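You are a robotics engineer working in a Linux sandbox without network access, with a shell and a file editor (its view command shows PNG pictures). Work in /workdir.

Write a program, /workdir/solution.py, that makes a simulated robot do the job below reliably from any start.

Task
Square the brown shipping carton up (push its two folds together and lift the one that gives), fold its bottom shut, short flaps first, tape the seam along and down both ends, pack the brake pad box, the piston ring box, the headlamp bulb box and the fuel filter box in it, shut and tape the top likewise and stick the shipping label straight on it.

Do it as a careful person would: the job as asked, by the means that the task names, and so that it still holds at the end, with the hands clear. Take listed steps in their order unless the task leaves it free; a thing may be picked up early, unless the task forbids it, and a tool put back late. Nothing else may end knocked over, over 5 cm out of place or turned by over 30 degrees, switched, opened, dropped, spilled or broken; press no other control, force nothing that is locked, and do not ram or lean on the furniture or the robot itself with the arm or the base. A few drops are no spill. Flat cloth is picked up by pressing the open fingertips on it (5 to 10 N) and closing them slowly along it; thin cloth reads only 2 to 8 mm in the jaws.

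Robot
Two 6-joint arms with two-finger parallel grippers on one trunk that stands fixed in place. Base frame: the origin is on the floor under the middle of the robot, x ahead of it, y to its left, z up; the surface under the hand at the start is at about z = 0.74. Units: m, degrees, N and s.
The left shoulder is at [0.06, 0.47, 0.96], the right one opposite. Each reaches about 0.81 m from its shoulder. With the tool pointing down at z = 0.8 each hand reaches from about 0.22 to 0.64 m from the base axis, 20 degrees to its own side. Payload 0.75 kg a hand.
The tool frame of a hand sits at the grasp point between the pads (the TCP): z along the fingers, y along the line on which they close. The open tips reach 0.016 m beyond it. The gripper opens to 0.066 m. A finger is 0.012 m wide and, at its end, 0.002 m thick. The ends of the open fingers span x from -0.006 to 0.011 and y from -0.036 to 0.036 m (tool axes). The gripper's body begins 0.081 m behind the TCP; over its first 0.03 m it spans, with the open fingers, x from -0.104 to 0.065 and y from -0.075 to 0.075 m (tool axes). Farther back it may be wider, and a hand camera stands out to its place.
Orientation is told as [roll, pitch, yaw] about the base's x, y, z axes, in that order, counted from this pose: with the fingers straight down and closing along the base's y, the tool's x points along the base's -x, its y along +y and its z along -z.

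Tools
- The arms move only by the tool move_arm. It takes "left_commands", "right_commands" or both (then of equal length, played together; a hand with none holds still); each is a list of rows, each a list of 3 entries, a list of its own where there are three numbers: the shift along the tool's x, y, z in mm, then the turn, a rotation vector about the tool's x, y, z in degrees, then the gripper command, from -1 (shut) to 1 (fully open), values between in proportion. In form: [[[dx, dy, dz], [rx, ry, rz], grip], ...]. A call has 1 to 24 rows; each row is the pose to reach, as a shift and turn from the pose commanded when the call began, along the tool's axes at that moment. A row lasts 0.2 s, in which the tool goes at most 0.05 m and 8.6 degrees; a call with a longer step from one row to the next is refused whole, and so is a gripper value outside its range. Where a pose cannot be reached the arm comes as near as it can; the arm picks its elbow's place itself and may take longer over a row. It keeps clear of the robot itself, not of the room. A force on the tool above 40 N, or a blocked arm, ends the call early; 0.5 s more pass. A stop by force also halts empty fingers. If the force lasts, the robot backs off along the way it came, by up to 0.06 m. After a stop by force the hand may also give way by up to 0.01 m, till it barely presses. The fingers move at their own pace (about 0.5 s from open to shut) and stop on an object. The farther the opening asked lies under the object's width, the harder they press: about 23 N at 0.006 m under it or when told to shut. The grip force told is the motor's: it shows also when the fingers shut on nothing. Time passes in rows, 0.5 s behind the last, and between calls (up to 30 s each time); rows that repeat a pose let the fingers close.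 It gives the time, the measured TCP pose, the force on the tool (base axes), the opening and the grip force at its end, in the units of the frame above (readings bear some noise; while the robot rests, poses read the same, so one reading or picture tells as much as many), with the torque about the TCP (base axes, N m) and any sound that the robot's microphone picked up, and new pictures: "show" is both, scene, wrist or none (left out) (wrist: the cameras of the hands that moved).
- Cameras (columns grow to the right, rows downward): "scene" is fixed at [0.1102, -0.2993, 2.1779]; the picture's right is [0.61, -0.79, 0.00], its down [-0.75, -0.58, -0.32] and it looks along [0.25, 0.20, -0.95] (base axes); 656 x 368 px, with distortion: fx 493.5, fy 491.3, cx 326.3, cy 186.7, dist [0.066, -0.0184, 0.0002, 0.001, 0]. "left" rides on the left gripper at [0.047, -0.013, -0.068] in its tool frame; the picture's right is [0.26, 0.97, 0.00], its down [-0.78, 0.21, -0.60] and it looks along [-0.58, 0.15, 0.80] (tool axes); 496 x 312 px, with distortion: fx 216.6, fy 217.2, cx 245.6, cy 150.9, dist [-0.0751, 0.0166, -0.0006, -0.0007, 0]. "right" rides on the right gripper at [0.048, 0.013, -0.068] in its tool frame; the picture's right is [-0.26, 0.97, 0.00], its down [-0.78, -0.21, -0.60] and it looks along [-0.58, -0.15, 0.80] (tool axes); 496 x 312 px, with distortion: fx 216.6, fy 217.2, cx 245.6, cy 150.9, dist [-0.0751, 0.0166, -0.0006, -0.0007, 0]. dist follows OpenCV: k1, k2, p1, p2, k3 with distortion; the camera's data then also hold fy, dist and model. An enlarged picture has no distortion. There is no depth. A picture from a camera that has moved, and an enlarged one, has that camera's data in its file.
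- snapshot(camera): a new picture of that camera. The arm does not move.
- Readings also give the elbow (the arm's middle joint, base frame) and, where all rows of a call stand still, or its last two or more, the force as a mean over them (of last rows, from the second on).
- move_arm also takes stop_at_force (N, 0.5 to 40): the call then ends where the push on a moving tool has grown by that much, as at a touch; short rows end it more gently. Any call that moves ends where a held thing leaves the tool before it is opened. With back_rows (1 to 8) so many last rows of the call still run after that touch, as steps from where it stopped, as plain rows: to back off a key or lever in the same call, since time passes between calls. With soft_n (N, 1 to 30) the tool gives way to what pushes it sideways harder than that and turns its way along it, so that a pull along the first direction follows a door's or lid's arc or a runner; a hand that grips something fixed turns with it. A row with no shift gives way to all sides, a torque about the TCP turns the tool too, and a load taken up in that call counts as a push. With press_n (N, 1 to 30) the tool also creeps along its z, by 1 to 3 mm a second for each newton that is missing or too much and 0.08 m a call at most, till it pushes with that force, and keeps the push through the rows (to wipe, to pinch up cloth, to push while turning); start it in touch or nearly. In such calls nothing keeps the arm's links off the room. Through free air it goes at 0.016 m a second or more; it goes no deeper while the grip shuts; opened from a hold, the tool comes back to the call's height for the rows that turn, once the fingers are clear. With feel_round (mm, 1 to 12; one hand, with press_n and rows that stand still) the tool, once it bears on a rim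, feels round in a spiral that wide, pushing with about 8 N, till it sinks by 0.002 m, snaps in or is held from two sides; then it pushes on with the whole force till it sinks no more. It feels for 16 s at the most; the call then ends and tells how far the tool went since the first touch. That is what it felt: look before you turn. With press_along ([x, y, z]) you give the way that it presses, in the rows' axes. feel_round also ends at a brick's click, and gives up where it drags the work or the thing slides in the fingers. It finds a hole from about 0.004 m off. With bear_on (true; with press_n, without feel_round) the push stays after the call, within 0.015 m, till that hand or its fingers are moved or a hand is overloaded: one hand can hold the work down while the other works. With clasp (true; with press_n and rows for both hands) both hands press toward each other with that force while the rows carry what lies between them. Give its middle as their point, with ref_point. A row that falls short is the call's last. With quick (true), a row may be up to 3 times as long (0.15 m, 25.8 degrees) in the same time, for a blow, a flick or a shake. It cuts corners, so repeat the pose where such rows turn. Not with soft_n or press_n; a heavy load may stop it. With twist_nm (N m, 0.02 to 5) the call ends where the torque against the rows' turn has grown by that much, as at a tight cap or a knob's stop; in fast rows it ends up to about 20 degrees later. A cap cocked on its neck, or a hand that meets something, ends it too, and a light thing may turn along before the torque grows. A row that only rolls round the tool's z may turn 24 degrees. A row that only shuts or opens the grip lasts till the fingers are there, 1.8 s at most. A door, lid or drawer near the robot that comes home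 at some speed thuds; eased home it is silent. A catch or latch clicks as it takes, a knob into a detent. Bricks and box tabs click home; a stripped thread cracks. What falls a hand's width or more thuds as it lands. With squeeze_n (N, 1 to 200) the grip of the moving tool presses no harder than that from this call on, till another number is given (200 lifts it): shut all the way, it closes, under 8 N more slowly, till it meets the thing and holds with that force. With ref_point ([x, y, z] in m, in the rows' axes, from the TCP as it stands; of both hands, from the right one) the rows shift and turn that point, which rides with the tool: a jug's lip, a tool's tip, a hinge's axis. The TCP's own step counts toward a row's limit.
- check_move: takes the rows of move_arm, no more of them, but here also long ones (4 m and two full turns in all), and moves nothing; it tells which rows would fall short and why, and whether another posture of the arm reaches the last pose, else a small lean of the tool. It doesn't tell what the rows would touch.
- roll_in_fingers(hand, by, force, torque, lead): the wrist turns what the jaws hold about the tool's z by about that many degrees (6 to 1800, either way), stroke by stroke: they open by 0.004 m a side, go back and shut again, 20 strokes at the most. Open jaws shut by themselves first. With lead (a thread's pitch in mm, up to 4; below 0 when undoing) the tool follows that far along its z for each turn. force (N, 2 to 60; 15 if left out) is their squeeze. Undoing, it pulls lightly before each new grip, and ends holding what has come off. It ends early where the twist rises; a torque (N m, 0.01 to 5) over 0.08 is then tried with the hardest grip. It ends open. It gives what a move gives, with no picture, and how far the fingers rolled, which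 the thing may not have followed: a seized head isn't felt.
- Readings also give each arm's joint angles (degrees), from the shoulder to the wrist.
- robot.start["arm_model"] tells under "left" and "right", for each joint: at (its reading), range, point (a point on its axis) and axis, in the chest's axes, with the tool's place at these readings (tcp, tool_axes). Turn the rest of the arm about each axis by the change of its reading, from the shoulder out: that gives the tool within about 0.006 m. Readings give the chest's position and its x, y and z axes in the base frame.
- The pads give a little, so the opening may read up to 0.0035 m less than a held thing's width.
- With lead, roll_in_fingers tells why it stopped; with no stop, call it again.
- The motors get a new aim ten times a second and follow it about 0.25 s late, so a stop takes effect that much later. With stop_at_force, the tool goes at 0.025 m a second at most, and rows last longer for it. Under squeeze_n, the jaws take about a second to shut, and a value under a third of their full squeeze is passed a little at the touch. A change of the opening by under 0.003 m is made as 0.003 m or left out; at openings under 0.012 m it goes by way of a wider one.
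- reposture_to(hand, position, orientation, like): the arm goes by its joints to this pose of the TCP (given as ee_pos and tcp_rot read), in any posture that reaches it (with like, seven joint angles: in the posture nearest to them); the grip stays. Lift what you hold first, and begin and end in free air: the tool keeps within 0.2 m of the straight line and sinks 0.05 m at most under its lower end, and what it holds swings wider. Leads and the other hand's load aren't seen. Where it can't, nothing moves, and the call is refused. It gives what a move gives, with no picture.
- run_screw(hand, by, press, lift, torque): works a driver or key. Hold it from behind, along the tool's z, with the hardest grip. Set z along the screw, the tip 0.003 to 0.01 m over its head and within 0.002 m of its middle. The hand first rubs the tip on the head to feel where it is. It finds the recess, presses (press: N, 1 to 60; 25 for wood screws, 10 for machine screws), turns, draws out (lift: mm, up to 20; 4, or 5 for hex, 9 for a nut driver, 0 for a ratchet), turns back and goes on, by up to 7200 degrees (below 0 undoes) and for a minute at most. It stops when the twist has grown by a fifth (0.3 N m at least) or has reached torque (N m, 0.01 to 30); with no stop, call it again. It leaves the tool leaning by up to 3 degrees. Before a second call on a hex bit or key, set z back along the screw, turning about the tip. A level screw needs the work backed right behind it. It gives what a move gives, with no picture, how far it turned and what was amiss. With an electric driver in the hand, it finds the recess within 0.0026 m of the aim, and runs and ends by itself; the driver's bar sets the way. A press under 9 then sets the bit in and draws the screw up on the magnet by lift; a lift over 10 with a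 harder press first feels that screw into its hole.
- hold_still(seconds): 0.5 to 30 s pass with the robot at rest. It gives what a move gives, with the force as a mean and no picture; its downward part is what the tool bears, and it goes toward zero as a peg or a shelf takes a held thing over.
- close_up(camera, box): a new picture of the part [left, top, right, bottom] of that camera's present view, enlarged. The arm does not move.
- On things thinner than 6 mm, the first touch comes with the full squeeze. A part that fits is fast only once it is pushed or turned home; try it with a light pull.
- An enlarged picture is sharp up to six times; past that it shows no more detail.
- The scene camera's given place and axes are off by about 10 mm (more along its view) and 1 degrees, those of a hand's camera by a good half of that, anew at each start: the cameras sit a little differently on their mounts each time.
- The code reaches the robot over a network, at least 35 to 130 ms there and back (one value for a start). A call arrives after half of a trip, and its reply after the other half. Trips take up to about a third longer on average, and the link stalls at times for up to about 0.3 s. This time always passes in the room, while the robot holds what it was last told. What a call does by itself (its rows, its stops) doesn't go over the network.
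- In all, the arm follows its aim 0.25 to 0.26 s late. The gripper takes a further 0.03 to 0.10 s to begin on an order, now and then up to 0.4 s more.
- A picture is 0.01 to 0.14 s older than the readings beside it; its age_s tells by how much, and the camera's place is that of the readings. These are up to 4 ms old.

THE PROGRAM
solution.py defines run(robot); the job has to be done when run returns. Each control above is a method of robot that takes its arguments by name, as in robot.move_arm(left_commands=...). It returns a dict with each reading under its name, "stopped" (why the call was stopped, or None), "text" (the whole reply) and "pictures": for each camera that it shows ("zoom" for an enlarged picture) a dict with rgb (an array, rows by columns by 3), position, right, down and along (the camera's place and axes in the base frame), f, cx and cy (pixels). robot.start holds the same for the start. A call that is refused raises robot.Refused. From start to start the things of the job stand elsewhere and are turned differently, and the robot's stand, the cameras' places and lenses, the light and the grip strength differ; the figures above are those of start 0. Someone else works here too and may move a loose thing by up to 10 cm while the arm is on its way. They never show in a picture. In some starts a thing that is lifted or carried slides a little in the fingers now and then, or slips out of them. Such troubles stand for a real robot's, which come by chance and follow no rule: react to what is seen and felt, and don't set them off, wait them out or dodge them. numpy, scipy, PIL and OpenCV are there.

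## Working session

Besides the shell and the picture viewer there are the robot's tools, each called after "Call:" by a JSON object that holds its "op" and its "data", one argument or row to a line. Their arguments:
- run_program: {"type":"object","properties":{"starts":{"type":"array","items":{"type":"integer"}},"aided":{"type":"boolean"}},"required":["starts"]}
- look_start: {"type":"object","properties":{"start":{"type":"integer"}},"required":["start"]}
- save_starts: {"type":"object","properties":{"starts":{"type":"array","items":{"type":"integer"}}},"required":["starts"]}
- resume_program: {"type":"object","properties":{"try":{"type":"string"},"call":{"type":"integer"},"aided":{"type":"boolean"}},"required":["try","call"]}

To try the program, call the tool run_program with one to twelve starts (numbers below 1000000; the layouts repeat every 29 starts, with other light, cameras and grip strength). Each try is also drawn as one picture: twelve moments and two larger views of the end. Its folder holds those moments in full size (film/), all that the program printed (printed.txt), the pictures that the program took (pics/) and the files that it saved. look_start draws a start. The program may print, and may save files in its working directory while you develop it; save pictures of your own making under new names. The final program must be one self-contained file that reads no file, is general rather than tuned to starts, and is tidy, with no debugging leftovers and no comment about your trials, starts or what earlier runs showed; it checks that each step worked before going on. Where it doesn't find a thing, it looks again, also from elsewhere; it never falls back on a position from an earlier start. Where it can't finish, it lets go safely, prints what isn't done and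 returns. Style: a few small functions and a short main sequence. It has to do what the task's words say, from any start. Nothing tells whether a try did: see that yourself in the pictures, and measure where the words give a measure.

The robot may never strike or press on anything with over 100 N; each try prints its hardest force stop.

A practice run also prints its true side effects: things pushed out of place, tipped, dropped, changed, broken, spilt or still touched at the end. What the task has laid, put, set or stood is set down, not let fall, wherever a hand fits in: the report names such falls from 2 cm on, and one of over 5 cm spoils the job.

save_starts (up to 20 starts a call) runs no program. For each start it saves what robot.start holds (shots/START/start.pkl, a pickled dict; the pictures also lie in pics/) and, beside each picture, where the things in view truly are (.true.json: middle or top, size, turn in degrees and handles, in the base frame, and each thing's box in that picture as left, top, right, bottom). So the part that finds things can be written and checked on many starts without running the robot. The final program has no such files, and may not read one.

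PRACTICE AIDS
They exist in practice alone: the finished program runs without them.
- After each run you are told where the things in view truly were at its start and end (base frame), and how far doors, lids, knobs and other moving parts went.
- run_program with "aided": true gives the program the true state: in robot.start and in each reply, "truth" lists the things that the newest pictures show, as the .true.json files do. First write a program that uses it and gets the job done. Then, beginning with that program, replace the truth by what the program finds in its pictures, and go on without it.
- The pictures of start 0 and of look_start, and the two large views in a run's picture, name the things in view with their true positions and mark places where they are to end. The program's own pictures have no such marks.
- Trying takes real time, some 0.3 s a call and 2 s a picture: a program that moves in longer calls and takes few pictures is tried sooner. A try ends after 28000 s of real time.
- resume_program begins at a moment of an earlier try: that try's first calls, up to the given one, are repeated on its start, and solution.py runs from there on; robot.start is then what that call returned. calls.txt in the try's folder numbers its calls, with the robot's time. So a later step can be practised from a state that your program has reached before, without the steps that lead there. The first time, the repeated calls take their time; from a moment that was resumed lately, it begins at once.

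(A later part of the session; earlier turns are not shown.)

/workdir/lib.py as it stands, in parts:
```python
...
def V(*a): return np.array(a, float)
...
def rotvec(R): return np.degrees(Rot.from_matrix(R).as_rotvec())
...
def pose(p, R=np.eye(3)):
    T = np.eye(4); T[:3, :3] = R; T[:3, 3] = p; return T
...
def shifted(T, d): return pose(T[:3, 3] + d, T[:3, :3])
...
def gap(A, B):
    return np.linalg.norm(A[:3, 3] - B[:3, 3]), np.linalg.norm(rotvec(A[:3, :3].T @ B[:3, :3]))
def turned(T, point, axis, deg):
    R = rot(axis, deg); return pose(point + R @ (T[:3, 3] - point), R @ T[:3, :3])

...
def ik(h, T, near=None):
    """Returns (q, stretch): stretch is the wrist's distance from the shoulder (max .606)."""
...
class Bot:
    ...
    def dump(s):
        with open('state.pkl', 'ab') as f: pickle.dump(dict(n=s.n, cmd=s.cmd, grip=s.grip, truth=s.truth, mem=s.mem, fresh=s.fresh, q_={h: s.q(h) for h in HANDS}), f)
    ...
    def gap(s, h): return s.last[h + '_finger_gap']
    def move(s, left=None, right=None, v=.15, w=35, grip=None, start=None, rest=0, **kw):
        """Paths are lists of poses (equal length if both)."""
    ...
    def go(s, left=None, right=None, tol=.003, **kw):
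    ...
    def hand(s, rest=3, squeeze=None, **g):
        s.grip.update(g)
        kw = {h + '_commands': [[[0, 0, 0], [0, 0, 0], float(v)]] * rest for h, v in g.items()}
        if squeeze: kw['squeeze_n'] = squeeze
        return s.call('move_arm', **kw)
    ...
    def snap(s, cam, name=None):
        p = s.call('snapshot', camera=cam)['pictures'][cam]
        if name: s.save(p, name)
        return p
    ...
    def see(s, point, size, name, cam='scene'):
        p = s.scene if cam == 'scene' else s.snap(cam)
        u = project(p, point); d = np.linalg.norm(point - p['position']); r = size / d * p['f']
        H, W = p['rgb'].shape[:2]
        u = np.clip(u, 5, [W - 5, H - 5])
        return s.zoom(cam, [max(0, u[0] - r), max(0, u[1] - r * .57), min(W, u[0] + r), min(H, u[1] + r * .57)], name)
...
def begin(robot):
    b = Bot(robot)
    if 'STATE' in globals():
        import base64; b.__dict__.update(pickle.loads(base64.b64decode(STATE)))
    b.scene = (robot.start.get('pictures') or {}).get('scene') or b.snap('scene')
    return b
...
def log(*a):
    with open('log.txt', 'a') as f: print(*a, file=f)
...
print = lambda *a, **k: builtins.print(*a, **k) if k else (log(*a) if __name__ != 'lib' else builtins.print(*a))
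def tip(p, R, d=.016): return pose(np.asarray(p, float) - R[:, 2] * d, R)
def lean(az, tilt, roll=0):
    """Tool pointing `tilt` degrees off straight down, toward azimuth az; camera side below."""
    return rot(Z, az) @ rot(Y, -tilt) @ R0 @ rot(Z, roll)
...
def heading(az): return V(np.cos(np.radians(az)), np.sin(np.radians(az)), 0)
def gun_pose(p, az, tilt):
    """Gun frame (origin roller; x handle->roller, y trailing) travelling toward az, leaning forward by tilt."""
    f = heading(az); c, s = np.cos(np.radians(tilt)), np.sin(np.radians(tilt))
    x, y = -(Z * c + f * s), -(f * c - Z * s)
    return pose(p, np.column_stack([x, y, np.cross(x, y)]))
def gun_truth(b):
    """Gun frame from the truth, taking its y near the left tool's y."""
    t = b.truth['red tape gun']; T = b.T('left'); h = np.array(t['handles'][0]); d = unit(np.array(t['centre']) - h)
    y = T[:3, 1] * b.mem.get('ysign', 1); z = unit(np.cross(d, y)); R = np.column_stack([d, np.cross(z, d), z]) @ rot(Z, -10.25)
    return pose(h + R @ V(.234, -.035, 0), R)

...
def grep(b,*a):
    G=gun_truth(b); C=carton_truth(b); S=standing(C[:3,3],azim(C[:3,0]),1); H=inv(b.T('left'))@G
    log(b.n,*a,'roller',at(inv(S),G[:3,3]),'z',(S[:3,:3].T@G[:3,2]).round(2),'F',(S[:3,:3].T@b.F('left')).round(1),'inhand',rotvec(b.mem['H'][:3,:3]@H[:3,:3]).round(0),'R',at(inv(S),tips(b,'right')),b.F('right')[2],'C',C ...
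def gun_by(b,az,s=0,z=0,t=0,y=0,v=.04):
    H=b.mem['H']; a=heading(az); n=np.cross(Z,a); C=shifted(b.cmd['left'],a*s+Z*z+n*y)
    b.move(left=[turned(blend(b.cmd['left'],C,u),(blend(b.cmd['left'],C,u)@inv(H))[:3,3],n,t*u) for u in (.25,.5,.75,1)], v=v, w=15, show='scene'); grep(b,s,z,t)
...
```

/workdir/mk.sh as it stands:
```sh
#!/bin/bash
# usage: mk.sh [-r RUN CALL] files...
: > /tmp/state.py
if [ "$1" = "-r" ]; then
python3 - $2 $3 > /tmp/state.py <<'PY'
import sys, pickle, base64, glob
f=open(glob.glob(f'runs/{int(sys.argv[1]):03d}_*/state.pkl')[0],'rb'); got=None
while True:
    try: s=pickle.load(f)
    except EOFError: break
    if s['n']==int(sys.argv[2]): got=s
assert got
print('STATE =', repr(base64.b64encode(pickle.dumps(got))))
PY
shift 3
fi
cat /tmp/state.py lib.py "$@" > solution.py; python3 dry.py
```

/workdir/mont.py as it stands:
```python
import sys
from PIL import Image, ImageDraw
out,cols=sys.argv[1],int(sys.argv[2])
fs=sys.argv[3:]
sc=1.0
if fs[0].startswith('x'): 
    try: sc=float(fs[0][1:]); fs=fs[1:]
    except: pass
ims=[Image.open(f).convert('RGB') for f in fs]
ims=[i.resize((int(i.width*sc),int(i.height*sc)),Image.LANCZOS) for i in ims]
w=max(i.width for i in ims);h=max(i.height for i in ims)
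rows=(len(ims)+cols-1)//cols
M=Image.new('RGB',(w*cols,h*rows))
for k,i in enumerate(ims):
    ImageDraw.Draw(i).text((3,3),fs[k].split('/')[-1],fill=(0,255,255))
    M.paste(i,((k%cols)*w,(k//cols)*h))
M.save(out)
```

```bash
cd /workdir && cut -c1-150 runs/037_start0/log.txt | sed 's/ R \[.*//'; python3 mont.py v/a.png 2 runs/037_start0/a.png runs/037_start0/film/11*.png
```

```text
236 0.015 0.028 15 roller [-0.143 -0.004  0.023] z [0.02 1.   0.04] F [ -6.6 -12.   -0.1] inhand [-0.  1. -0.]
237 0.006 0 0 roller [-0.137 -0.003  0.022] z [0.02 1.   0.05] F [ -6.4 -11.8  -0.3] inhand [-0.  0. -1.]
238 0.006 0 0 roller [-0.136 -0.001  0.022] z [0.02 1.   0.05] F [ -6.8 -11.5  -0.4] inhand [-0.  0. -0.]
239 0.006 0 0 roller [-0.137 -0.002  0.021] z [0.02 1.   0.05] F [-4.9 -7.6 -3.2] inhand [-0.  0.  0.]
240 0.006 0 0 roller [-0.137  0.001  0.022] z [0.02 1.   0.06] F [ -7.6 -11.9  -0.1] inhand [ 0. -0. -0.]
241 0.006 0 0 roller [-0.137  0.     0.022] z [0.02 1.   0.05] F [ -8.5 -10.8  -1.1] inhand [-0.  0.  1.]
242 0.006 0 0 roller [-0.137  0.001  0.021] z [0.01 1.   0.05] F [ -8.2 -10.4  -0.5] inhand [-0.  0.  1.]
243 0.006 0 0 roller [-0.136  0.001  0.021] z [0.01 1.   0.05] F [ -8.7 -10.7  -0.4] inhand [-0.  0.  1.]
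   NOTE 244 heard: rip
244 0.006 0 0 roller [-0.135  0.002  0.02 ] z [0.01 1.   0.05] F [ -9.3 -11.4  -1.2] inhand [ 0. -0.  2.]
245 0 0.015 0 roller [-0.137  0.002  0.035] z [0.01 1.   0.05] F [-2.9  3.2 -8.8] inhand [-0.  0.  3.]
246 -0.008 0.015 0 roller [-0.128 -0.005  0.063] z [0.02 1.   0.02] F [ 2.2  8.8 -7.5] inhand [-0.  1.  3.]
247 -0.008 0.015 0 roller [-0.115 -0.004  0.079] z [0.02 1.   0.03] F [ 5.   9.1 -9.9] inhand [-0.  0.  0.]
248 -0.008 0.0 0 roller [-0.123 -0.003  0.078] z [0.02 1.   0.04] F [  4.3   9.1 -10.6] inhand [ 0. -0.  1.]
249 0.02 -0.005 10 roller [-0.104 -0.008  0.065] z [0.02 1.   0.05] F [ -3.4 -11.1   2.2] inhand [-0.  0.  1.]
250 0.04 -0.003 0 roller [-0.066 -0.007  0.065] z [0.02 1.   0.04] F [ -2.4 -10.9   3.5] inhand [ 0. -0.  1.]
   NOTE 251 heard: snap
   PLAN 254 right  reach2:0.606
   PLAN 259 left  reach10:0.614
   PLAN 260 left  reach0:0.614 reach1:0.604
   PLAN 261 left  reach2:0.613
261 to roller [0.163 0.003 0.037] z [-0.    1.    0.02] F [-3.4  4.2 -5.1] inhand [ 0. -0. -1.]
   PLAN 262 left  reach0:0.613 reach1:0.612 reach2:0.610 reach3:0.609 reach4:0.608
262 -0.007 0 0 roller [0.153 0.007 0.023] z [0.   1.   0.05] F [ 13.  -12.   -0.2] inhand [ 0. -0. -0.]
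   PLAN 263 left  reach0:0.608 reach1:0.607 reach2:0.606 reach3:0.605 reach4:0.604
263 -0.007 0 0 roller [0.147 0.006 0.022] z [0.   1.   0.05] F [ 13.2 -14.1  -1.5] inhand [ 0. -0. -0.]
   PLAN 264 left  reach0:0.604 reach1:0.603
264 -0.007 0 0 roller [0.138 0.006 0.024] z [-0.    1.    0.04] F [ 12.8 -13.7  -0.7] inhand [-0.  0.  0.]
265 -0.007 0 0 roller [0.136 0.007 0.023] z [0.   1.   0.05] F [ 12.6 -13.7  -1.6] inhand [ 0. -0.  0.]
266 -0.007 0 0 roller [0.137 0.007 0.022] z [-0.01  1.    0.04] F [ 12.  -13.3  -1.3] inhand [-0.  0. -0.]
267 -0.007 0 0 roller [0.137 0.008 0.023] z [-0.02  1.    0.04] F [ 11.9 -12.9  -1.1] inhand [-0.  0. -0.]
268 -0.007 0 0 roller [0.136 0.009 0.023] z [-0.02  1.    0.04] F [ 11.3 -11.9  -1.1] inhand [ 0. -0.  0.]
269 -0.007 0 0 roller [0.138 0.008 0.021] z [-0.03  1.    0.03] F [ 12.3 -11.5  -0.3] inhand [-0.  0. -1.]
   NOTE 270 heard: rip, snap
270 0 -0.015 0 roller [0.137 0.008 0.022] z [-0.04  1.    0.03] F [10.7 -8.   3.6] inhand [ 0. -0. -1.]
271 0 -0.015 0 roller [0.138 0.011 0.003] z [-0.02  1.    0.03] F [ 5.4 -3.3 -0.9] inhand [ 0. -1. -1.]
272 0 0 -10 roller [ 0.144  0.008 -0.005] z [-0.04  1.    0.02] F [10.7 -9.2 -1.3] inhand [-0.  1. -1.]
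273 0 0 -10 roller [0.154 0.008 0.001] z [-0.04  1.    0.01] F [10.6 -7.3  1.2] inhand [-0.  0. -1.]
274 0 0 -10 roller [0.165 0.009 0.009] z [-0.03  1.    0.01] F [ 9.4 -7.4  4.6] inhand [-0.  0. -2.]
275 0.03 0 0 roller [0.163 0.01  0.008] z [-0.03  1.    0.02] F [-3.7  7.6 -7.1] inhand [-0.  1. -3.]
```

View /workdir/v/a.png

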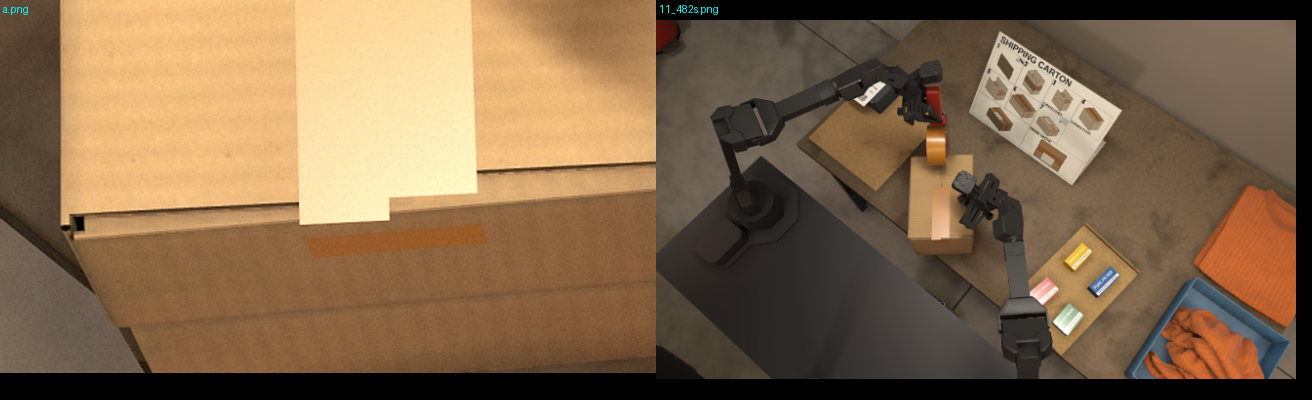

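```bash
cd /workdir && grep -E '^(26[1-9]|27)' runs/037_start0/log.txt | sed 's/roller.* R / R /'
cat > e13.py <<'E'
def run(robot):
    b = begin(robot); az=43; a=heading(az); n=np.cross(Z,a); c=V(.414,.089,.876); H=b.mem['H']
    by=lambda *x,**k: gun_by(b,az,*x,**k)
    def swing(d):
        T=b.cmd['left']; b.move(left=turned(T,T[:3,3],n,-d),w=15,show='scene'); G=gun_truth(b)
        grep(b,'swing',d,'lean',round(np.degrees(np.arcsin(-G[:3,0]@a))),'M',round(np.array(b.last['left_torque'])@n,2),'defl',round(rotvec(b.T('left')[:3,:3]@b.cmd['left'][:3,:3].T)@n,1),'gap',b.gap('left'))
    by(.02,0,10)
    for k in range(8): swing(4)
    for k in range(4): by(0,.011)
    for k in range(3): swing(-10)
    b.move(left=shifted(b.cmd['left'],-a*.02)); b.move(left=shifted(b.cmd['left'],n*.15+a*.03+Z*.03)); b.see(c-a*.12+Z*.03,.09,'a')
    b.dump()
E
./mk.sh -r 36 235 e13.py
```

```text
261 to  R [-0.032 -0.049  0.067] 1.7 C [0.413 0.083 0.876] 41 bbf=90 fbf=90 
262 -0.007 0 0  R [-0.032 -0.049  0.067] 1.5 C [0.413 0.083 0.876] 41 bbf=90 fbf=90 
263 -0.007 0 0  R [-0.032 -0.049  0.066] 1.3 C [0.413 0.083 0.876] 41 bbf=90 fbf=90 
264 -0.007 0 0  R [-0.033 -0.049  0.066] 2.2 C [0.413 0.083 0.876] 41 bbf=90 fbf=90 
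265 -0.007 0 0  R [-0.031 -0.049  0.066] 0.9 C [0.412 0.082 0.876] 41 bbf=90 fbf=90 
266 -0.007 0 0  R [-0.024 -0.049  0.065] 1.0 C [0.406 0.077 0.876] 41 bbf=90 fbf=90 
267 -0.007 0 0  R [-0.016 -0.048  0.065] 1.5 C [0.401 0.072 0.876] 40 bbf=90 fbf=90 
268 -0.007 0 0  R [-0.011 -0.048  0.065] 1.5 C [0.397 0.068 0.876] 40 bbf=90 fbf=90 
269 -0.007 0 0  R [-0.011 -0.048  0.065] 1.6 C [0.397 0.068 0.876] 40 bbf=90 fbf=90 
270 0 -0.015 0  R [-0.01  -0.048  0.065] 1.7 C [0.397 0.068 0.876] 40 bbf=90 fbf=90 
271 0 -0.015 0  R [-0.01  -0.048  0.065] 2.3 C [0.397 0.068 0.876] 40 bbf=90 fbf=90 
272 0 0 -10  R [-0.01  -0.048  0.065] 2.5 C [0.397 0.068 0.876] 40 bbf=90 fbf=90 
273 0 0 -10  R [-0.01  -0.048  0.065] 1.7 C [0.397 0.068 0.876] 40 bbf=90 fbf=90 
274 0 0 -10  R [-0.01  -0.048  0.065] 2.0 C [0.397 0.068 0.876] 40 bbf=90 fbf=90 
275 0.03 0 0  R [-0.01  -0.048  0.065] 1.7 C [0.397 0.068 0.876] 40 bbf=90 fbf=90 
 dry done
```

Call:
{"op": "resume_program", "data": {
  "try": "036_start0",
  "call": 235,
  "aided": true
}}

```text
start 0: the program ran to its end; ended at 446 s after 19 calls; force stops 0; side effects: spares carton back bottom is still touched; tape gun is still touched; picture: runs/038_start0/film.png
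truly, at the start (base frame, m): brake pad box middle [0.385, -0.308, 0.764], turned -11.0 degrees; brown shipping carton inside top [0.425, 0.125, 0.828], turned -90.0 degrees; piston ring box middle [0.372, -0.407, 0.76], turned -4.0 degrees; headlamp bulb box middle [0.534, -0.327, 0.769], turned -6.0 degrees; fuel filter box middle [0.521, -0.426, 0.768], turned -9.0 degrees; shipping label middle [0.555, 0.522, 0.824], turned -90.0 degrees; brown shipping carton left bottom flap middle [0.38, 0.16, 0.749], turned to 0.0 degrees (shut 90.0, open 0.0); brown shipping carton front bottom flap middle [0.376, 0.125, 0.742], turned to 0.0 degrees (shut 90.0, open 0.0); brown shipping carton left wall middle [0.47, 0.16, 0.749], turned to 2.0 degrees (shut 90.0, open 0.0); brown shipping carton back bottom flap middle [0.376, -0.045, 0.752], turned to 0.0 degrees (shut 90.0, open 0.0); brown shipping carton back wall middle [0.47, -0.045, 0.752], turned to 178.0 degrees (shut 90.0, open 0.0); brown shipping carton left top flap middle [0.56, 0.16, 0.749], turned to 0.0 degrees (shut 90.0, open 0.0); brown shipping carton front top flap middle [0.564, 0.125, 0.742], turned to 0.0 degrees (shut 90.0, open 0.0); brown shipping carton back top flap middle [0.564, -0.045, 0.752], turned to 0.0 degrees (shut 90.0, open 0.0); spares board middle [0.463, -0.368, 0.75], turned -97.0 degrees; red tape gun middle [0.494, 0.375, 0.778], turned 0.0 degrees
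truly, at the end (base frame, m): brown shipping carton middle [0.371, 0.167, 0.876], turned -145.0 degrees; brake pad box middle [0.385, -0.308, 0.764], turned -11.0 degrees; brown shipping carton inside top [0.421, 0.096, 0.921], turned -145.0 degrees; piston ring box middle [0.372, -0.407, 0.76], turned -4.0 degrees; headlamp bulb box middle [0.534, -0.327, 0.769], turned -6.0 degrees; fuel filter box middle [0.521, -0.426, 0.768], turned -9.0 degrees; shipping label middle [0.555, 0.522, 0.824], turned -90.0 degrees; brown shipping carton back bottom flap middle [0.451, 0.064, 0.927], turned to 90.3 degrees (shut 90.0, open 0.0); brown shipping carton left bottom flap middle [0.488, 0.142, 0.923], turned to 90.0 degrees (shut 90.0, open 0.0); brown shipping carton back wall middle [0.476, 0.029, 0.876], turned to 88.0 degrees (shut 90.0, open 0.0); red tape gun middle [0.164, 0.057, 1.078], turned 55.0 degrees; brown shipping carton front bottom flap middle [0.396, 0.132, 0.927], turned to 89.9 degrees (shut 90.0, open 0.0); brown shipping carton right bottom flap middle [0.358, 0.054, 0.923], turned to 90.0 degrees (shut 90.0, open 0.0); brown shipping carton right wall middle [0.324, 0.028, 0.876], turned to 92.0 degrees (shut 90.0, open 0.0); brown shipping carton back top flap middle [0.475, 0.03, 0.783], turned to 1.5 degrees (shut 90.0, open 0.0); brown shipping carton front top flap middle [0.371, 0.167, 0.783], turned to 0.5 degrees (shut 90.0, open 0.0)
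truly, parts that move: brown shipping carton left bottom flap turns from 90 (shut) to 0 (open) degrees: 0 at the start, 0 to 90 on the way, 90 at the end; brown shipping carton front bottom flap turns from 90 (shut) to 0 (open) degrees: 0 at the start, 0 to 90.1 on the way, 89.9 at the end; brown shipping carton left wall turns from 90 (shut) to 0 (open) degrees: 2 at the start, 2 to 2 on the way, 2 at the end; brown shipping carton back bottom flap turns from 90 (shut) to 0 (open) degrees: 0 at the start, 0 to 90.3 on the way, 90.3 at the end; brown shipping carton back wall turns from 90 (shut) to 0 (open) degrees: 178 at the start, 87.9 to 178 on the way, 88 at the end; brown shipping carton left top flap turns from 90 (shut) to 0 (open) degrees: 0 at the start, 0 to 0 on the way, 0 at the end; brown shipping carton front top flap turns from 90 (shut) to 0 (open) degrees: 0 at the start, 0 to 0.5 on the way, 0.5 at the end; brown shipping carton back top flap turns from 90 (shut) to 0 (open) degrees: 0 at the start, -1.6 to 1.5 on the way, 1.5 at the end
```

```bash
cd /workdir && sed 's/ R \[.* C / C /; s/bbf.*//' runs/038_start0/log.txt
```

```text
236 0.02 0 10 roller [-0.138 -0.002 -0.005] z [0.02 1.   0.05] F [ -7.2 -11.5  -1.4] inhand [-0.  0. -0.] C [0.414 0.089 0.876] 43 
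237 swing 4 lean -15 M 0.48 defl -0.7 gap 0.0218 roller [-0.137  0.002  0.002] z [0.02 1.   0.04] F [ 1.6  3.3 -7.7] inhand [-0.  0. -0.] C [0.414 0.089 0.876] 43 
238 swing 4 lean -17 M 0.75 defl 0.9 gap 0.0218 roller [-0.135  0.002  0.013] z [0.01 1.   0.03] F [ 2.5  8.  -7. ] inhand [-0.  0.  0.] C [0.414 0.089 0.876] 42 
239 swing 4 lean -17 M 0.85 defl 1.5 gap 0.0224 roller [-0.136  0.003  0.013] z [0.01 1.   0.03] F [ 3.2  7.7 -8. ] inhand [ 0. -0.  3.] C [0.414 0.09  0.876] 42 
   NOTE 240 heard: rip
240 swing 4 lean -18 M 0.93 defl 2.1 gap 0.023 roller [-0.136  0.002  0.013] z [0.   1.   0.02] F [ 2.3  8.  -7.6] inhand [-0. -0.  6.] C [0.414 0.09  0.876] 42 
241 swing 4 lean -20 M 1.19 defl 2.9 gap 0.0237 roller [-0.135 -0.     0.016] z [-0.02  1.    0.02] F [ 1.6  7.2 -7.5] inhand [-0. -0.  7.] C [0.415 0.092 0.876] 41 
242 swing 4 lean -22 M 1.5 defl 3.9 gap 0.0242 roller [-0.136  0.001  0.021] z [-0.01  1.    0.01] F [-0.1  6.7 -7.7] inhand [-0. -1.  8.] C [0.415 0.091 0.876] 41 
243 swing 4 lean -24 M 1.53 defl 4.5 gap 0.025 roller [-0.137 -0.003  0.022] z [-0.04  1.    0.  ] F [-0.8  6.3 -7.7] inhand [-0. -1. 10.] C [0.417 0.093 0.876] 40 
244 swing 4 lean -26 M 1.41 defl 4.3 gap 0.0262 roller [-0.136 -0.008  0.025] z [-0.11  0.99  0.02] F [ 0.4  8.2 -7.9] inhand [-0. -2. 11.] C [0.422 0.098 0.876] 37 
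   NOTE 245 heard: rip
245 0 0.011 0 roller [-0.136 -0.01   0.036] z [-0.12  0.99  0.02] F [ 0.2  9.3 -6.8] inhand [-0. -2. 12.] C [0.423 0.099 0.876] 36 
246 0 0.011 0 roller [-0.135 -0.009  0.049] z [-0.12  0.99  0.03] F [-0.2  9.2 -7.4] inhand [-0. -3. 12.] C [0.423 0.099 0.876] 36 
   NOTE 247 heard: rip
247 0 0.011 0 roller [-0.08  -0.011  0.086] z [-0.11  0.99  0.03] F [ 6.6  9.4 -7.6] inhand [-0. -1.  6.] C [0.423 0.099 0.876] 36 
248 0 0.011 0 roller [-0.08  -0.014  0.096] z [-0.1   0.99  0.03] F [ 6.   9.8 -8.4] inhand [-0. -1.  6.] C [0.423 0.099 0.876] 36 
249 swing -10 lean -29 M -0.09 defl -2.6 gap 0.0229 roller [-0.104 -0.015  0.066] z [-0.09  0.99  0.05] F [ -8.7 -12.8  -0.5] inhand [-0. -0.  5.] C [0.423 0.099 0.876] 36 
250 swing -10 lean -27 M -0.44 defl -3.9 gap 0.0218 roller [-0.106 -0.008  0.067] z [-0.1   0.99  0.1 ] F [ -6.1 -12.4   3.1] inhand [ 0. -3. -1.] C [0.423 0.099 0.876] 36 
251 swing -10 lean -23 M -0.85 defl -4.8 gap 0.0229 roller [-0.116 -0.007  0.067] z [-0.08  0.99  0.12] F [ -4.9 -10.    6.7] inhand [ 0. -5. -6.] C [0.423 0.099 0.876] 36 
   NOTE 253 heard: snap
```

View /workdir/runs/038_start0/a.png

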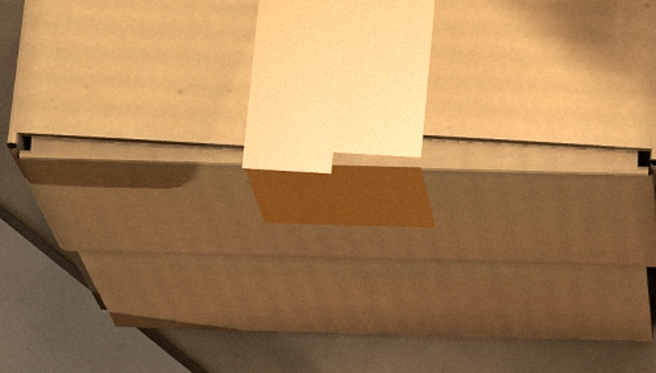

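```bash
cd /workdir
cat > k2.py <<'E'
from lib import *
import sys
for piv,dx in ((49,-.195),(39,-.187),(25,-.187)):
  H=pose(V(dx,.035,-.01),lean(0,piv,180))
  print('pivot',piv,' cells: az range that works (near D, far D <= .602)')
  for cy in (.12,.09,.06,.03,0,-.03):
    row=[]
    for cx in (.34,.37,.40,.43,.46):
        ok=[]
        for az in range(0,100,5):
            c=V(cx,cy,.876); a=heading(az)
            P=[gun_pose(c+a*s+Z*z,az,t)@H for s,z,t in ((-.136+.06,0,-16),(-.136+.06,.055,-14),(-.11,.055,5),(.12,.055,20),(.136-.06,.03,56),(.136-.06,0,58))]
            if max(ik('left',T)[1] for T in P)<=.602: ok.append(az)
        row.append(f'{ok[0]:3d}-{ok[-1]:<3d}' if ok else '   -   ')
    print(f'  y={cy:5.2f}',*row)
E
python3 k2.py
```

```text
pivot 49  cells: az range that works (near D, far D <= .602)
  y= 0.12  20-75   25-70   35-70   40-65   45-65 
  y= 0.09  25-65   30-65   35-60   40-60   45-55 
  y= 0.06  25-55   30-55   35-55   40-50   45-50 
  y= 0.03  25-50   30-50   35-45   40-45   45-45 
  y= 0.00  30-40   35-40   40-40   40-40     -   
  y=-0.03  30-35   35-35     -       -       -   
pivot 39  cells: az range that works (near D, far D <= .602)
  y= 0.12  15-85   20-80   25-80   30-75   35-75 
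  y= 0.09  15-75   20-75   25-70   30-70   35-65 
  y= 0.06  15-65   20-65   25-65   35-60   40-60 
  y= 0.03  20-60   25-60   30-55   35-55   40-55 
  y= 0.00  20-50   25-50   30-50   35-50   40-45 
  y=-0.03  25-45   30-45   30-45   35-40   40-40 
pivot 25  cells: az range that works (near D, far D <= .602)
  y= 0.12   5-95   10-90   15-90   20-85   25-85 
  y= 0.09   5-85   10-85   15-80   25-80   30-75 
  y= 0.06   5-75   15-75   20-75   25-70   30-70 
  y= 0.03  10-70   15-70   20-65   25-65   30-65 
  y= 0.00  10-60   15-60   20-60   25-60   30-55 
  y=-0.03  15-55   20-55   25-55   30-50   35-50 
```

```bash
cd /workdir && cat >> lib.py <<'E'
def swing(b,az,d):
    T=b.cmd['left']; a=heading(az); n=np.cross(Z,a); b.move(left=turned(T,T[:3,3],n,-d),w=15,show='scene'); G=gun_truth(b)
    grep(b,'swing',d,'lean',round(np.degrees(np.arcsin(-G[:3,0]@a))),'M',round(np.array(b.last['left_torque'])@n,2))
E
cat > e13.py <<'E'
def run(robot):
    b = begin(robot); az=43; a=heading(az); n=np.cross(Z,a); c=V(.412,.087,.876); H=b.mem['H']
    by=lambda *x,**k: gun_by(b,az,*x,**k)
    b.move(right=[tip(c-a*.15-n*.1+Z*.1,lean(az,35)),tip(c-a*.15+Z*.03,lean(az,35))],grip=dict(right=.5))
    b.go(right=tip(c-a*.133+Z*.025,lean(az,35)),v=.05)
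    by(0,-.032,-12); by(.04,-.004); by(.04); by(.04,0,5); by(.015,0,5)
    by(.012,.01,15); by(0,-.015,12); by(0,-.008,0)
    for k in range(5): swing(b,az,-4)
    for k in range(4): by(0,-.012)
    swing(b,az,10); by(0,0,-10); by(0,0,-10); by(0,0,-10); by(.03,.02,0)
    b.move(left=shifted(b.cmd['left'],Z*.06+n*.03))
    g=gun_pose(V(.33,.25,.88),az,-5)@H; U=pose(V(.447,.358,1.0),lean(0,0,180))
    b.move(left=[gun_pose(c+a*.1+n*.15+Z*.06,az,10)@H,g,turned(shifted(U,V(-.04,0,.05)),U[:3,3],Z,60),U],right=tip(c-a*.15-n*.1+Z*.1,lean(az,35)))
    T=pose(V(.447,.358,.776),lean(0,10,180))
    b.move(left=[shifted(T,Z*.1),shifted(T,Z*.004)],v=.06,show='scene'); log(b.truth['red tape gun'])
    b.hand(left=.3); b.move(left=shifted(T,Z*.12),show='scene'); log(b.truth['red tape gun'])
    b.move(left=tip(c+a*.2+n*.05+Z*.04,lean(az+200,0))); b.snap('left','a'); b.see(c,.2,'b')
    b.dump()
E
./mk.sh -r 35 229 e13.py
```

```text
   PLAN 238 left  reach2:0.603 reach3:0.604 reach4:0.605 reach5:0.606 reach6:0.607 reach7:0.608 reach8:0.609
   PLAN 239 left  reach0:0.609 reach1:0.608 reach2:0.608 reach3:0.607 reach4:0.606
   PLAN 240 left  reach0:0.606 reach1:0.607 reach2:0.607
   PLAN 241 left  reach0:0.607 reach1:0.608 reach2:0.608
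   PLAN 242 left  reach0:0.608 reach1:0.608 reach2:0.608
   PLAN 243 left  reach0:0.608 reach1:0.608 reach2:0.608
   PLAN 244 left  reach0:0.608 reach1:0.608 reach2:0.608
   PLAN 245 left  reach0:0.608 reach1:0.607 reach2:0.606 reach3:0.605 reach4:0.605
   PLAN 246 left  reach0:0.605 reach1:0.604 reach2:0.603 reach3:0.602
 dry done
```

```bash
cd /workdir && sed -i 's/by(.012,.01,15); by(0,-.015,12)/by(.012,.01,8); by(0,-.015,10)/' e13.py && ./mk.sh -r 35 229 e13.py
```

```text
 dry done
```

Call:
{"op": "resume_program", "data": {
  "try": "035_start0",
  "call": 229,
  "aided": true
}}

```text
start 0: the program ran to its end; ended at 477 s after 34 calls; force stops 0; side effects: none; picture: runs/039_start0/film.png
truly, at the start (base frame, m): brake pad box middle [0.385, -0.308, 0.764], turned -11.0 degrees; brown shipping carton inside top [0.425, 0.125, 0.828], turned -90.0 degrees; piston ring box middle [0.372, -0.407, 0.76], turned -4.0 degrees; headlamp bulb box middle [0.534, -0.327, 0.769], turned -6.0 degrees; fuel filter box middle [0.521, -0.426, 0.768], turned -9.0 degrees; shipping label middle [0.555, 0.522, 0.824], turned -90.0 degrees; brown shipping carton left bottom flap middle [0.38, 0.16, 0.749], turned to 0.0 degrees (shut 90.0, open 0.0); brown shipping carton front bottom flap middle [0.376, 0.125, 0.742], turned to 0.0 degrees (shut 90.0, open 0.0); brown shipping carton left wall middle [0.47, 0.16, 0.749], turned to 2.0 degrees (shut 90.0, open 0.0); brown shipping carton back bottom flap middle [0.376, -0.045, 0.752], turned to 0.0 degrees (shut 90.0, open 0.0); brown shipping carton back wall middle [0.47, -0.045, 0.752], turned to 178.0 degrees (shut 90.0, open 0.0); brown shipping carton left top flap middle [0.56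, 0.16, 0.749], turned to 0.0 degrees (shut 90.0, open 0.0); brown shipping carton front top flap middle [0.564, 0.125, 0.742], turned to 0.0 degrees (shut 90.0, open 0.0); brown shipping carton back top flap middle [0.564, -0.045, 0.752], turned to 0.0 degrees (shut 90.0, open 0.0); spares board middle [0.463, -0.368, 0.75], turned -97.0 degrees; red tape gun middle [0.494, 0.375, 0.778], turned 0.0 degrees
truly, at the end (base frame, m): brown shipping carton middle [0.35, 0.147, 0.876], turned -138.0 degrees; brake pad box middle [0.385, -0.308, 0.764], turned -11.0 degrees; brown shipping carton inside top [0.408, 0.082, 0.921], turned -138.0 degrees; piston ring box middle [0.372, -0.407, 0.76], turned -4.0 degrees; headlamp bulb box middle [0.534, -0.327, 0.769], turned -6.0 degrees; fuel filter box middle [0.521, -0.426, 0.768], turned -9.0 degrees; shipping label middle [0.555, 0.522, 0.824], turned -90.0 degrees; brown shipping carton left wall middle [0.501, 0.165, 0.876], turned to 92.1 degrees (shut 90.0, open 0.0); brown shipping carton left bottom flap middle [0.47, 0.136, 0.923], turned to 90.0 degrees (shut 90.0, open 0.0); brown shipping carton right bottom flap middle [0.35, 0.033, 0.923], turned to 90.0 degrees (shut 90.0, open 0.0); brown shipping carton right wall middle [0.319, 0.003, 0.876], turned to 92.1 degrees (shut 90.0, open 0.0); brown shipping carton left top flap middle [0.501, 0.165, 0.787], turned to 0.0 degrees (shut 90.0, open 0.0); brown shipping carton back bottom flap middle [0.442, 0.054, 0.927], turned to 90.2 degrees (shut 90.0, open 0.0); red tape gun middle [0.505, 0.368, 0.778], turned -4.0 degrees; brown shipping carton back wall middle [0.47, 0.022, 0.876], turned to 87.9 degrees (shut 90.0, open 0.0); brown shipping carton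 front bottom flap middle [0.379, 0.115, 0.927], turned to 90.3 degrees (shut 90.0, open 0.0)
truly, parts that move: brown shipping carton left bottom flap turns from 90 (shut) to 0 (open) degrees: 0 at the start, 0 to 90 on the way, 90 at the end; brown shipping carton front bottom flap turns from 90 (shut) to 0 (open) degrees: 0 at the start, 0 to 90.3 on the way, 90.3 at the end; brown shipping carton left wall turns from 90 (shut) to 0 (open) degrees: 2 at the start, 2 to 92.1 on the way, 92.1 at the end; brown shipping carton back bottom flap turns from 90 (shut) to 0 (open) degrees: 0 at the start, 0 to 90.3 on the way, 90.2 at the end; brown shipping carton back wall turns from 90 (shut) to 0 (open) degrees: 178 at the start, 87.9 to 178 on the way, 87.9 at the end; brown shipping carton left top flap turns from 90 (shut) to 0 (open) degrees: 0 at the start, 0 to 0 on the way, 0 at the end; brown shipping carton front top flap turns from 90 (shut) to 0 (open) degrees: 0 at the start, 0 to 0 on the way, 0 at the end; brown shipping carton back top flap turns from 90 (shut) to 0 (open) degrees: 0 at the start, -2.4 to 0 on the way, -1.4 at the end
```

```bash
cd /workdir && sed 's/ R \[.* C / C /; s/bbf.*//' runs/039_start0/log.txt;  python3 mont.py v/a.png 2 runs/039_start0/{a,b}.png
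```

```text
   NOTE 233 heard: rip
233 0 -0.032 -12 roller [-0.004 -0.005  0.065] z [0.03 1.   0.01] F [ 1.4 -7.   9.2] inhand [ 0. -1.  0.] C [0.413 0.086 0.876] 43 
   NOTE 234 heard: rip
234 0.04 -0.004 0 roller [ 0.026 -0.003  0.065] z [0.03 1.   0.01] F [-2.5  5.6  2.4] inhand [ 0. -1.  0.] C [0.413 0.086 0.876] 43 
   NOTE 235 heard: rip
235 0.04 0 0 roller [ 0.071 -0.004  0.065] z [0.03 1.   0.02] F [-3.4  6.3  0.6] inhand [ 0. -1. -1.] C [0.413 0.086 0.876] 43 
   NOTE 236 heard: rip
236 0.04 0 5 roller [ 0.107 -0.004  0.065] z [0.03 1.   0.02] F [-3.3  6.8  0.7] inhand [ 0. -1.  0.] C [0.413 0.086 0.876] 43 
237 0.015 0 5 roller [0.136 0.002 0.057] z [0.04 1.   0.05] F [-2.6  5.1 -6.6] inhand [ 0. -2.  0.] C [0.413 0.086 0.876] 43 
238 0.012 0.01 8 roller [0.15 0.   0.06] z [0.04 1.   0.04] F [-7.5  9.8 -9.5] inhand [ 0. -1. -0.] C [0.413 0.086 0.876] 43 
239 0 -0.015 10 roller [0.151 0.002 0.044] z [0.05 1.   0.05] F [-8.9 11.1 -7.3] inhand [ 0. -1. -0.] C [0.413 0.086 0.876] 43 
240 0 -0.008 0 roller [0.15  0.004 0.032] z [0.05 1.   0.06] F [ 6.5 -7.4 -0.6] inhand [ 0. -1. -0.] C [0.414 0.086 0.876] 43 
241 swing -4 lean 43 M -0.39 roller [ 0.138 -0.     0.044] z [0.05 1.   0.04] F [ 2.4 -2.3 -3.2] inhand [ 0. -1.  0.] C [0.413 0.086 0.876] 43 
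242 swing -4 lean 46 M -0.63 roller [0.137 0.003 0.049] z [0.05 1.   0.04] F [-8.5 10.8 -8.8] inhand [ 0. -2. -0.] C [0.411 0.083 0.876] 42 
243 swing -4 lean 49 M -0.65 roller [0.132 0.    0.058] z [0.03 1.   0.02] F [-4.2  6.8 -4.4] inhand [ 0. -1. -1.] C [0.411 0.083 0.876] 42 
244 swing -4 lean 54 M -0.45 roller [ 0.113 -0.001  0.066] z [0.04 1.   0.03] F [-9.   8.8 -7.7] inhand [ 0. -1. -1.] C [0.411 0.083 0.876] 42 
245 swing -4 lean 59 M -0.43 roller [0.1   0.    0.078] z [0.05 1.   0.04] F [-9.9 10.  -6.6] inhand [ 0. -1. -0.] C [0.411 0.083 0.876] 42 
246 0 -0.012 0 roller [0.098 0.002 0.065] z [0.04 1.   0.05] F [  9.6 -11.4  -0.6] inhand [ 0. -1. -0.] C [0.411 0.083 0.876] 42 
   NOTE 247 heard: rip
247 0 -0.012 0 roller [0.092 0.002 0.065] z [0.03 1.   0.07] F [ 11.2 -12.    3. ] inhand [ 0. -1.  1.] C [0.411 0.083 0.876] 42 
248 0 -0.012 0 roller [0.084 0.003 0.064] z [0.02 1.   0.07] F [ 11.5 -11.9   2.7] inhand [ 0. -2.  4.] C [0.411 0.083 0.876] 42 
249 0 -0.012 0 roller [0.078 0.001 0.065] z [0.01 1.   0.08] F [ 8.4 -7.5  3.2] inhand [-0. -1.  6.] C [0.411 0.083 0.876] 42 
   NOTE 250 heard: rip
250 swing 10 lean 67 M 1.61 roller [0.078 0.001 0.065] z [0.03 0.99 0.11] F [  8.1 -10.5   7.1] inhand [-0. -4. 10.] C [0.41  0.085 0.876] 42 
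251 0 0 -10 roller [ 0.075 -0.004  0.065] z [-0.01  1.    0.09] F [ 8.1 -8.9 10.4] inhand [-0. -3. 11.] C [0.409 0.086 0.876] 43 
252 0 0 -10 roller [0.061 0.005 0.064] z [0.   0.99 0.12] F [ 6.3 -6.6 11.7] inhand [-1. -6. 14.] C [0.409 0.085 0.876] 43 
253 0 0 -10 roller [0.055 0.005 0.064] z [-0.01  0.99  0.1 ] F [ 4.7 -3.9 16. ] inhand [-1. -7. 15.] C [0.41  0.085 0.876] 43 
254 0.03 0.02 0 roller [0.087 0.014 0.065] z [0.04 0.99 0.13] F [-4.3  7.3 -1.1] inhand [-1. -7. 14.] C [0.41  0.085 0.876] 43 
   NOTE 255 heard: snap
{'name': 'red tape gun', 'centre': [0.507, 0.371, 0.783], 'size': [0.307, 0.125, 0.058], 'yaw': -5.0, 'tilt': 3, 'foot_top_z': [0.745, 0.82], 'handles': [[0.412, 0.362, 0.787]]}
{'name': 'red tape gun', 'centre': [0.505, 0.368, 0.778], 'size': [0.307, 0.125, 0.058], 'yaw': -4.0, 'tilt': 0, 'foot_top_z': [0.749, 0.807], 'handles': [[0.411, 0.357, 0.778]]}
```

View /workdir/v/a.png

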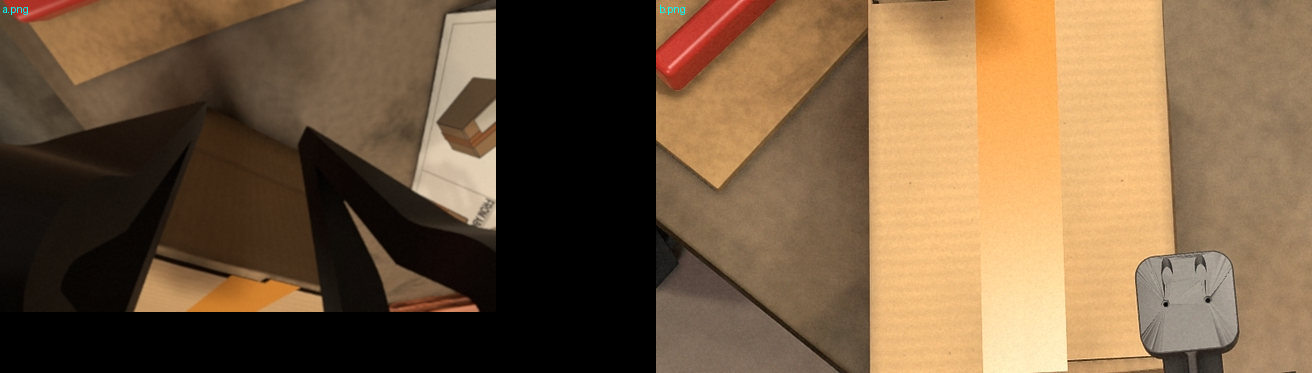

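```bash
cd /workdir
tail -1 runs/039_start0/calls.txt
cat > e14.py <<'E'
def run(robot):
    b = begin(robot); L=V(.555,.522,.824)
    b.move(left=[shifted(b.cmd['left'],Z*.1),tip(V(.42,.40,.95),lean(0,0))],grip=dict(left=1))
    b.see(L,.12,'a')
    b.move(left=tip(V(.45,.50,.86),lean(0,25))); b.snap('left','b')
    b.move(left=tip(V(.53,.43,.85),lean(70,20))); b.snap('left','c'); b.see(L-X*.02,.07,'d','left')
    log(b.truth['label feeder'], b.truth['shipping label'], b.truth['tape board'])
    b.dump()
E
./mk.sh -r 39 263 e14.py
```

```text
263 476.5 s close_up
 dry done
```

Call:
{"op": "resume_program", "data": {
  "try": "039_start0",
  "call": 263,
  "aided": true
}}

```text
start 0: the program ran to its end; ended at 487 s after 9 calls; force stops 0; side effects: none; picture: runs/040_start0/film.png
truly, at the start (base frame, m): brake pad box middle [0.385, -0.308, 0.764], turned -11.0 degrees; brown shipping carton inside top [0.425, 0.125, 0.828], turned -90.0 degrees; piston ring box middle [0.372, -0.407, 0.76], turned -4.0 degrees; headlamp bulb box middle [0.534, -0.327, 0.769], turned -6.0 degrees; fuel filter box middle [0.521, -0.426, 0.768], turned -9.0 degrees; shipping label middle [0.555, 0.522, 0.824], turned -90.0 degrees; brown shipping carton left bottom flap middle [0.38, 0.16, 0.749], turned to 0.0 degrees (shut 90.0, open 0.0); brown shipping carton front bottom flap middle [0.376, 0.125, 0.742], turned to 0.0 degrees (shut 90.0, open 0.0); brown shipping carton left wall middle [0.47, 0.16, 0.749], turned to 2.0 degrees (shut 90.0, open 0.0); brown shipping carton back bottom flap middle [0.376, -0.045, 0.752], turned to 0.0 degrees (shut 90.0, open 0.0); brown shipping carton back wall middle [0.47, -0.045, 0.752], turned to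 178.0 degrees (shut 90.0, open 0.0); brown shipping carton left top flap middle [0.56, 0.16, 0.749], turned to 0.0 degrees (shut 90.0, open 0.0); brown shipping carton front top flap middle [0.564, 0.125, 0.742], turned to 0.0 degrees (shut 90.0, open 0.0); brown shipping carton back top flap middle [0.564, -0.045, 0.752], turned to 0.0 degrees (shut 90.0, open 0.0); spares board middle [0.463, -0.368, 0.75], turned -97.0 degrees; red tape gun middle [0.494, 0.375, 0.778], turned 0.0 degrees
truly, at the end (base frame, m): brown shipping carton middle [0.35, 0.147, 0.876], turned -138.0 degrees; brake pad box middle [0.385, -0.308, 0.764], turned -11.0 degrees; brown shipping carton inside top [0.408, 0.082, 0.921], turned -138.0 degrees; piston ring box middle [0.372, -0.407, 0.76], turned -4.0 degrees; headlamp bulb box middle [0.534, -0.327, 0.769], turned -6.0 degrees; fuel filter box middle [0.521, -0.426, 0.768], turned -9.0 degrees; shipping label middle [0.555, 0.522, 0.824], turned -90.0 degrees; red tape gun middle [0.505, 0.368, 0.778], turned -4.0 degrees; tape board middle [0.495, 0.44, 0.75], turned -90.0 degrees; label feeder middle [0.581, 0.522, 0.786], turned -90.0 degrees; brown shipping carton right bottom flap middle [0.35, 0.033, 0.923], turned to 90.0 degrees (shut 90.0, open 0.0); brown shipping carton right wall middle [0.319, 0.003, 0.876], turned to 92.1 degrees (shut 90.0, open 0.0); brown shipping carton back bottom flap middle [0.442, 0.054, 0.927], turned to 90.2 degrees (shut 90.0, open 0.0); brown shipping carton back wall middle [0.47, 0.022, 0.876], turned to 87.9 degrees (shut 90.0, open 0.0); brown shipping carton front bottom flap middle [0.379, 0.115, 0.927], turned to 90.3 degrees (shut 90.0, open 0.0); brown shipping carton right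 top flap middle [0.319, 0.003, 0.787], turned to 0.1 degrees (shut 90.0, open 0.0)
truly, parts that move: brown shipping carton left bottom flap turns from 90 (shut) to 0 (open) degrees: 0 at the start, 0 to 90 on the way, 90 at the end; brown shipping carton front bottom flap turns from 90 (shut) to 0 (open) degrees: 0 at the start, 0 to 90.3 on the way, 90.3 at the end; brown shipping carton left wall turns from 90 (shut) to 0 (open) degrees: 2 at the start, 2 to 92.1 on the way, 92.1 at the end; brown shipping carton back bottom flap turns from 90 (shut) to 0 (open) degrees: 0 at the start, 0 to 90.3 on the way, 90.2 at the end; brown shipping carton back wall turns from 90 (shut) to 0 (open) degrees: 178 at the start, 87.9 to 178 on the way, 87.9 at the end; brown shipping carton left top flap turns from 90 (shut) to 0 (open) degrees: 0 at the start, 0 to 0 on the way, 0 at the end; brown shipping carton front top flap turns from 90 (shut) to 0 (open) degrees: 0 at the start, 0 to 0 on the way, 0 at the end; brown shipping carton back top flap turns from 90 (shut) to 0 (open) degrees: 0 at the start, -2.4 to 0 on the way, -1.4 at the end
```

```bash
cd /workdir && cat runs/040_start0/log.txt;  python3 mont.py v/a.png 2 runs/040_start0/{a,b,c,d}.png
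```

```text
{'name': 'label feeder', 'centre': [0.581, 0.522, 0.786], 'size': [0.12, 0.118, 0.075], 'yaw': -90.0, 'tilt': 0, 'foot_top_z': [0.749, 0.824]} {'name': 'shipping label', 'centre': [0.555, 0.522, 0.824], 'size': [0.076, 0.114, 0.0], 'yaw': -90.0, 'tilt': 0, 'foot_top_z': [0.823, 0.825]} {'name': 'tape board', 'centre': [0.495, 0.44, 0.75], 'size': [0.3, 0.35, 0.021], 'yaw': -90.0, 'tilt': 0, 'foot_top_z': [0.74, 0.761]}
```

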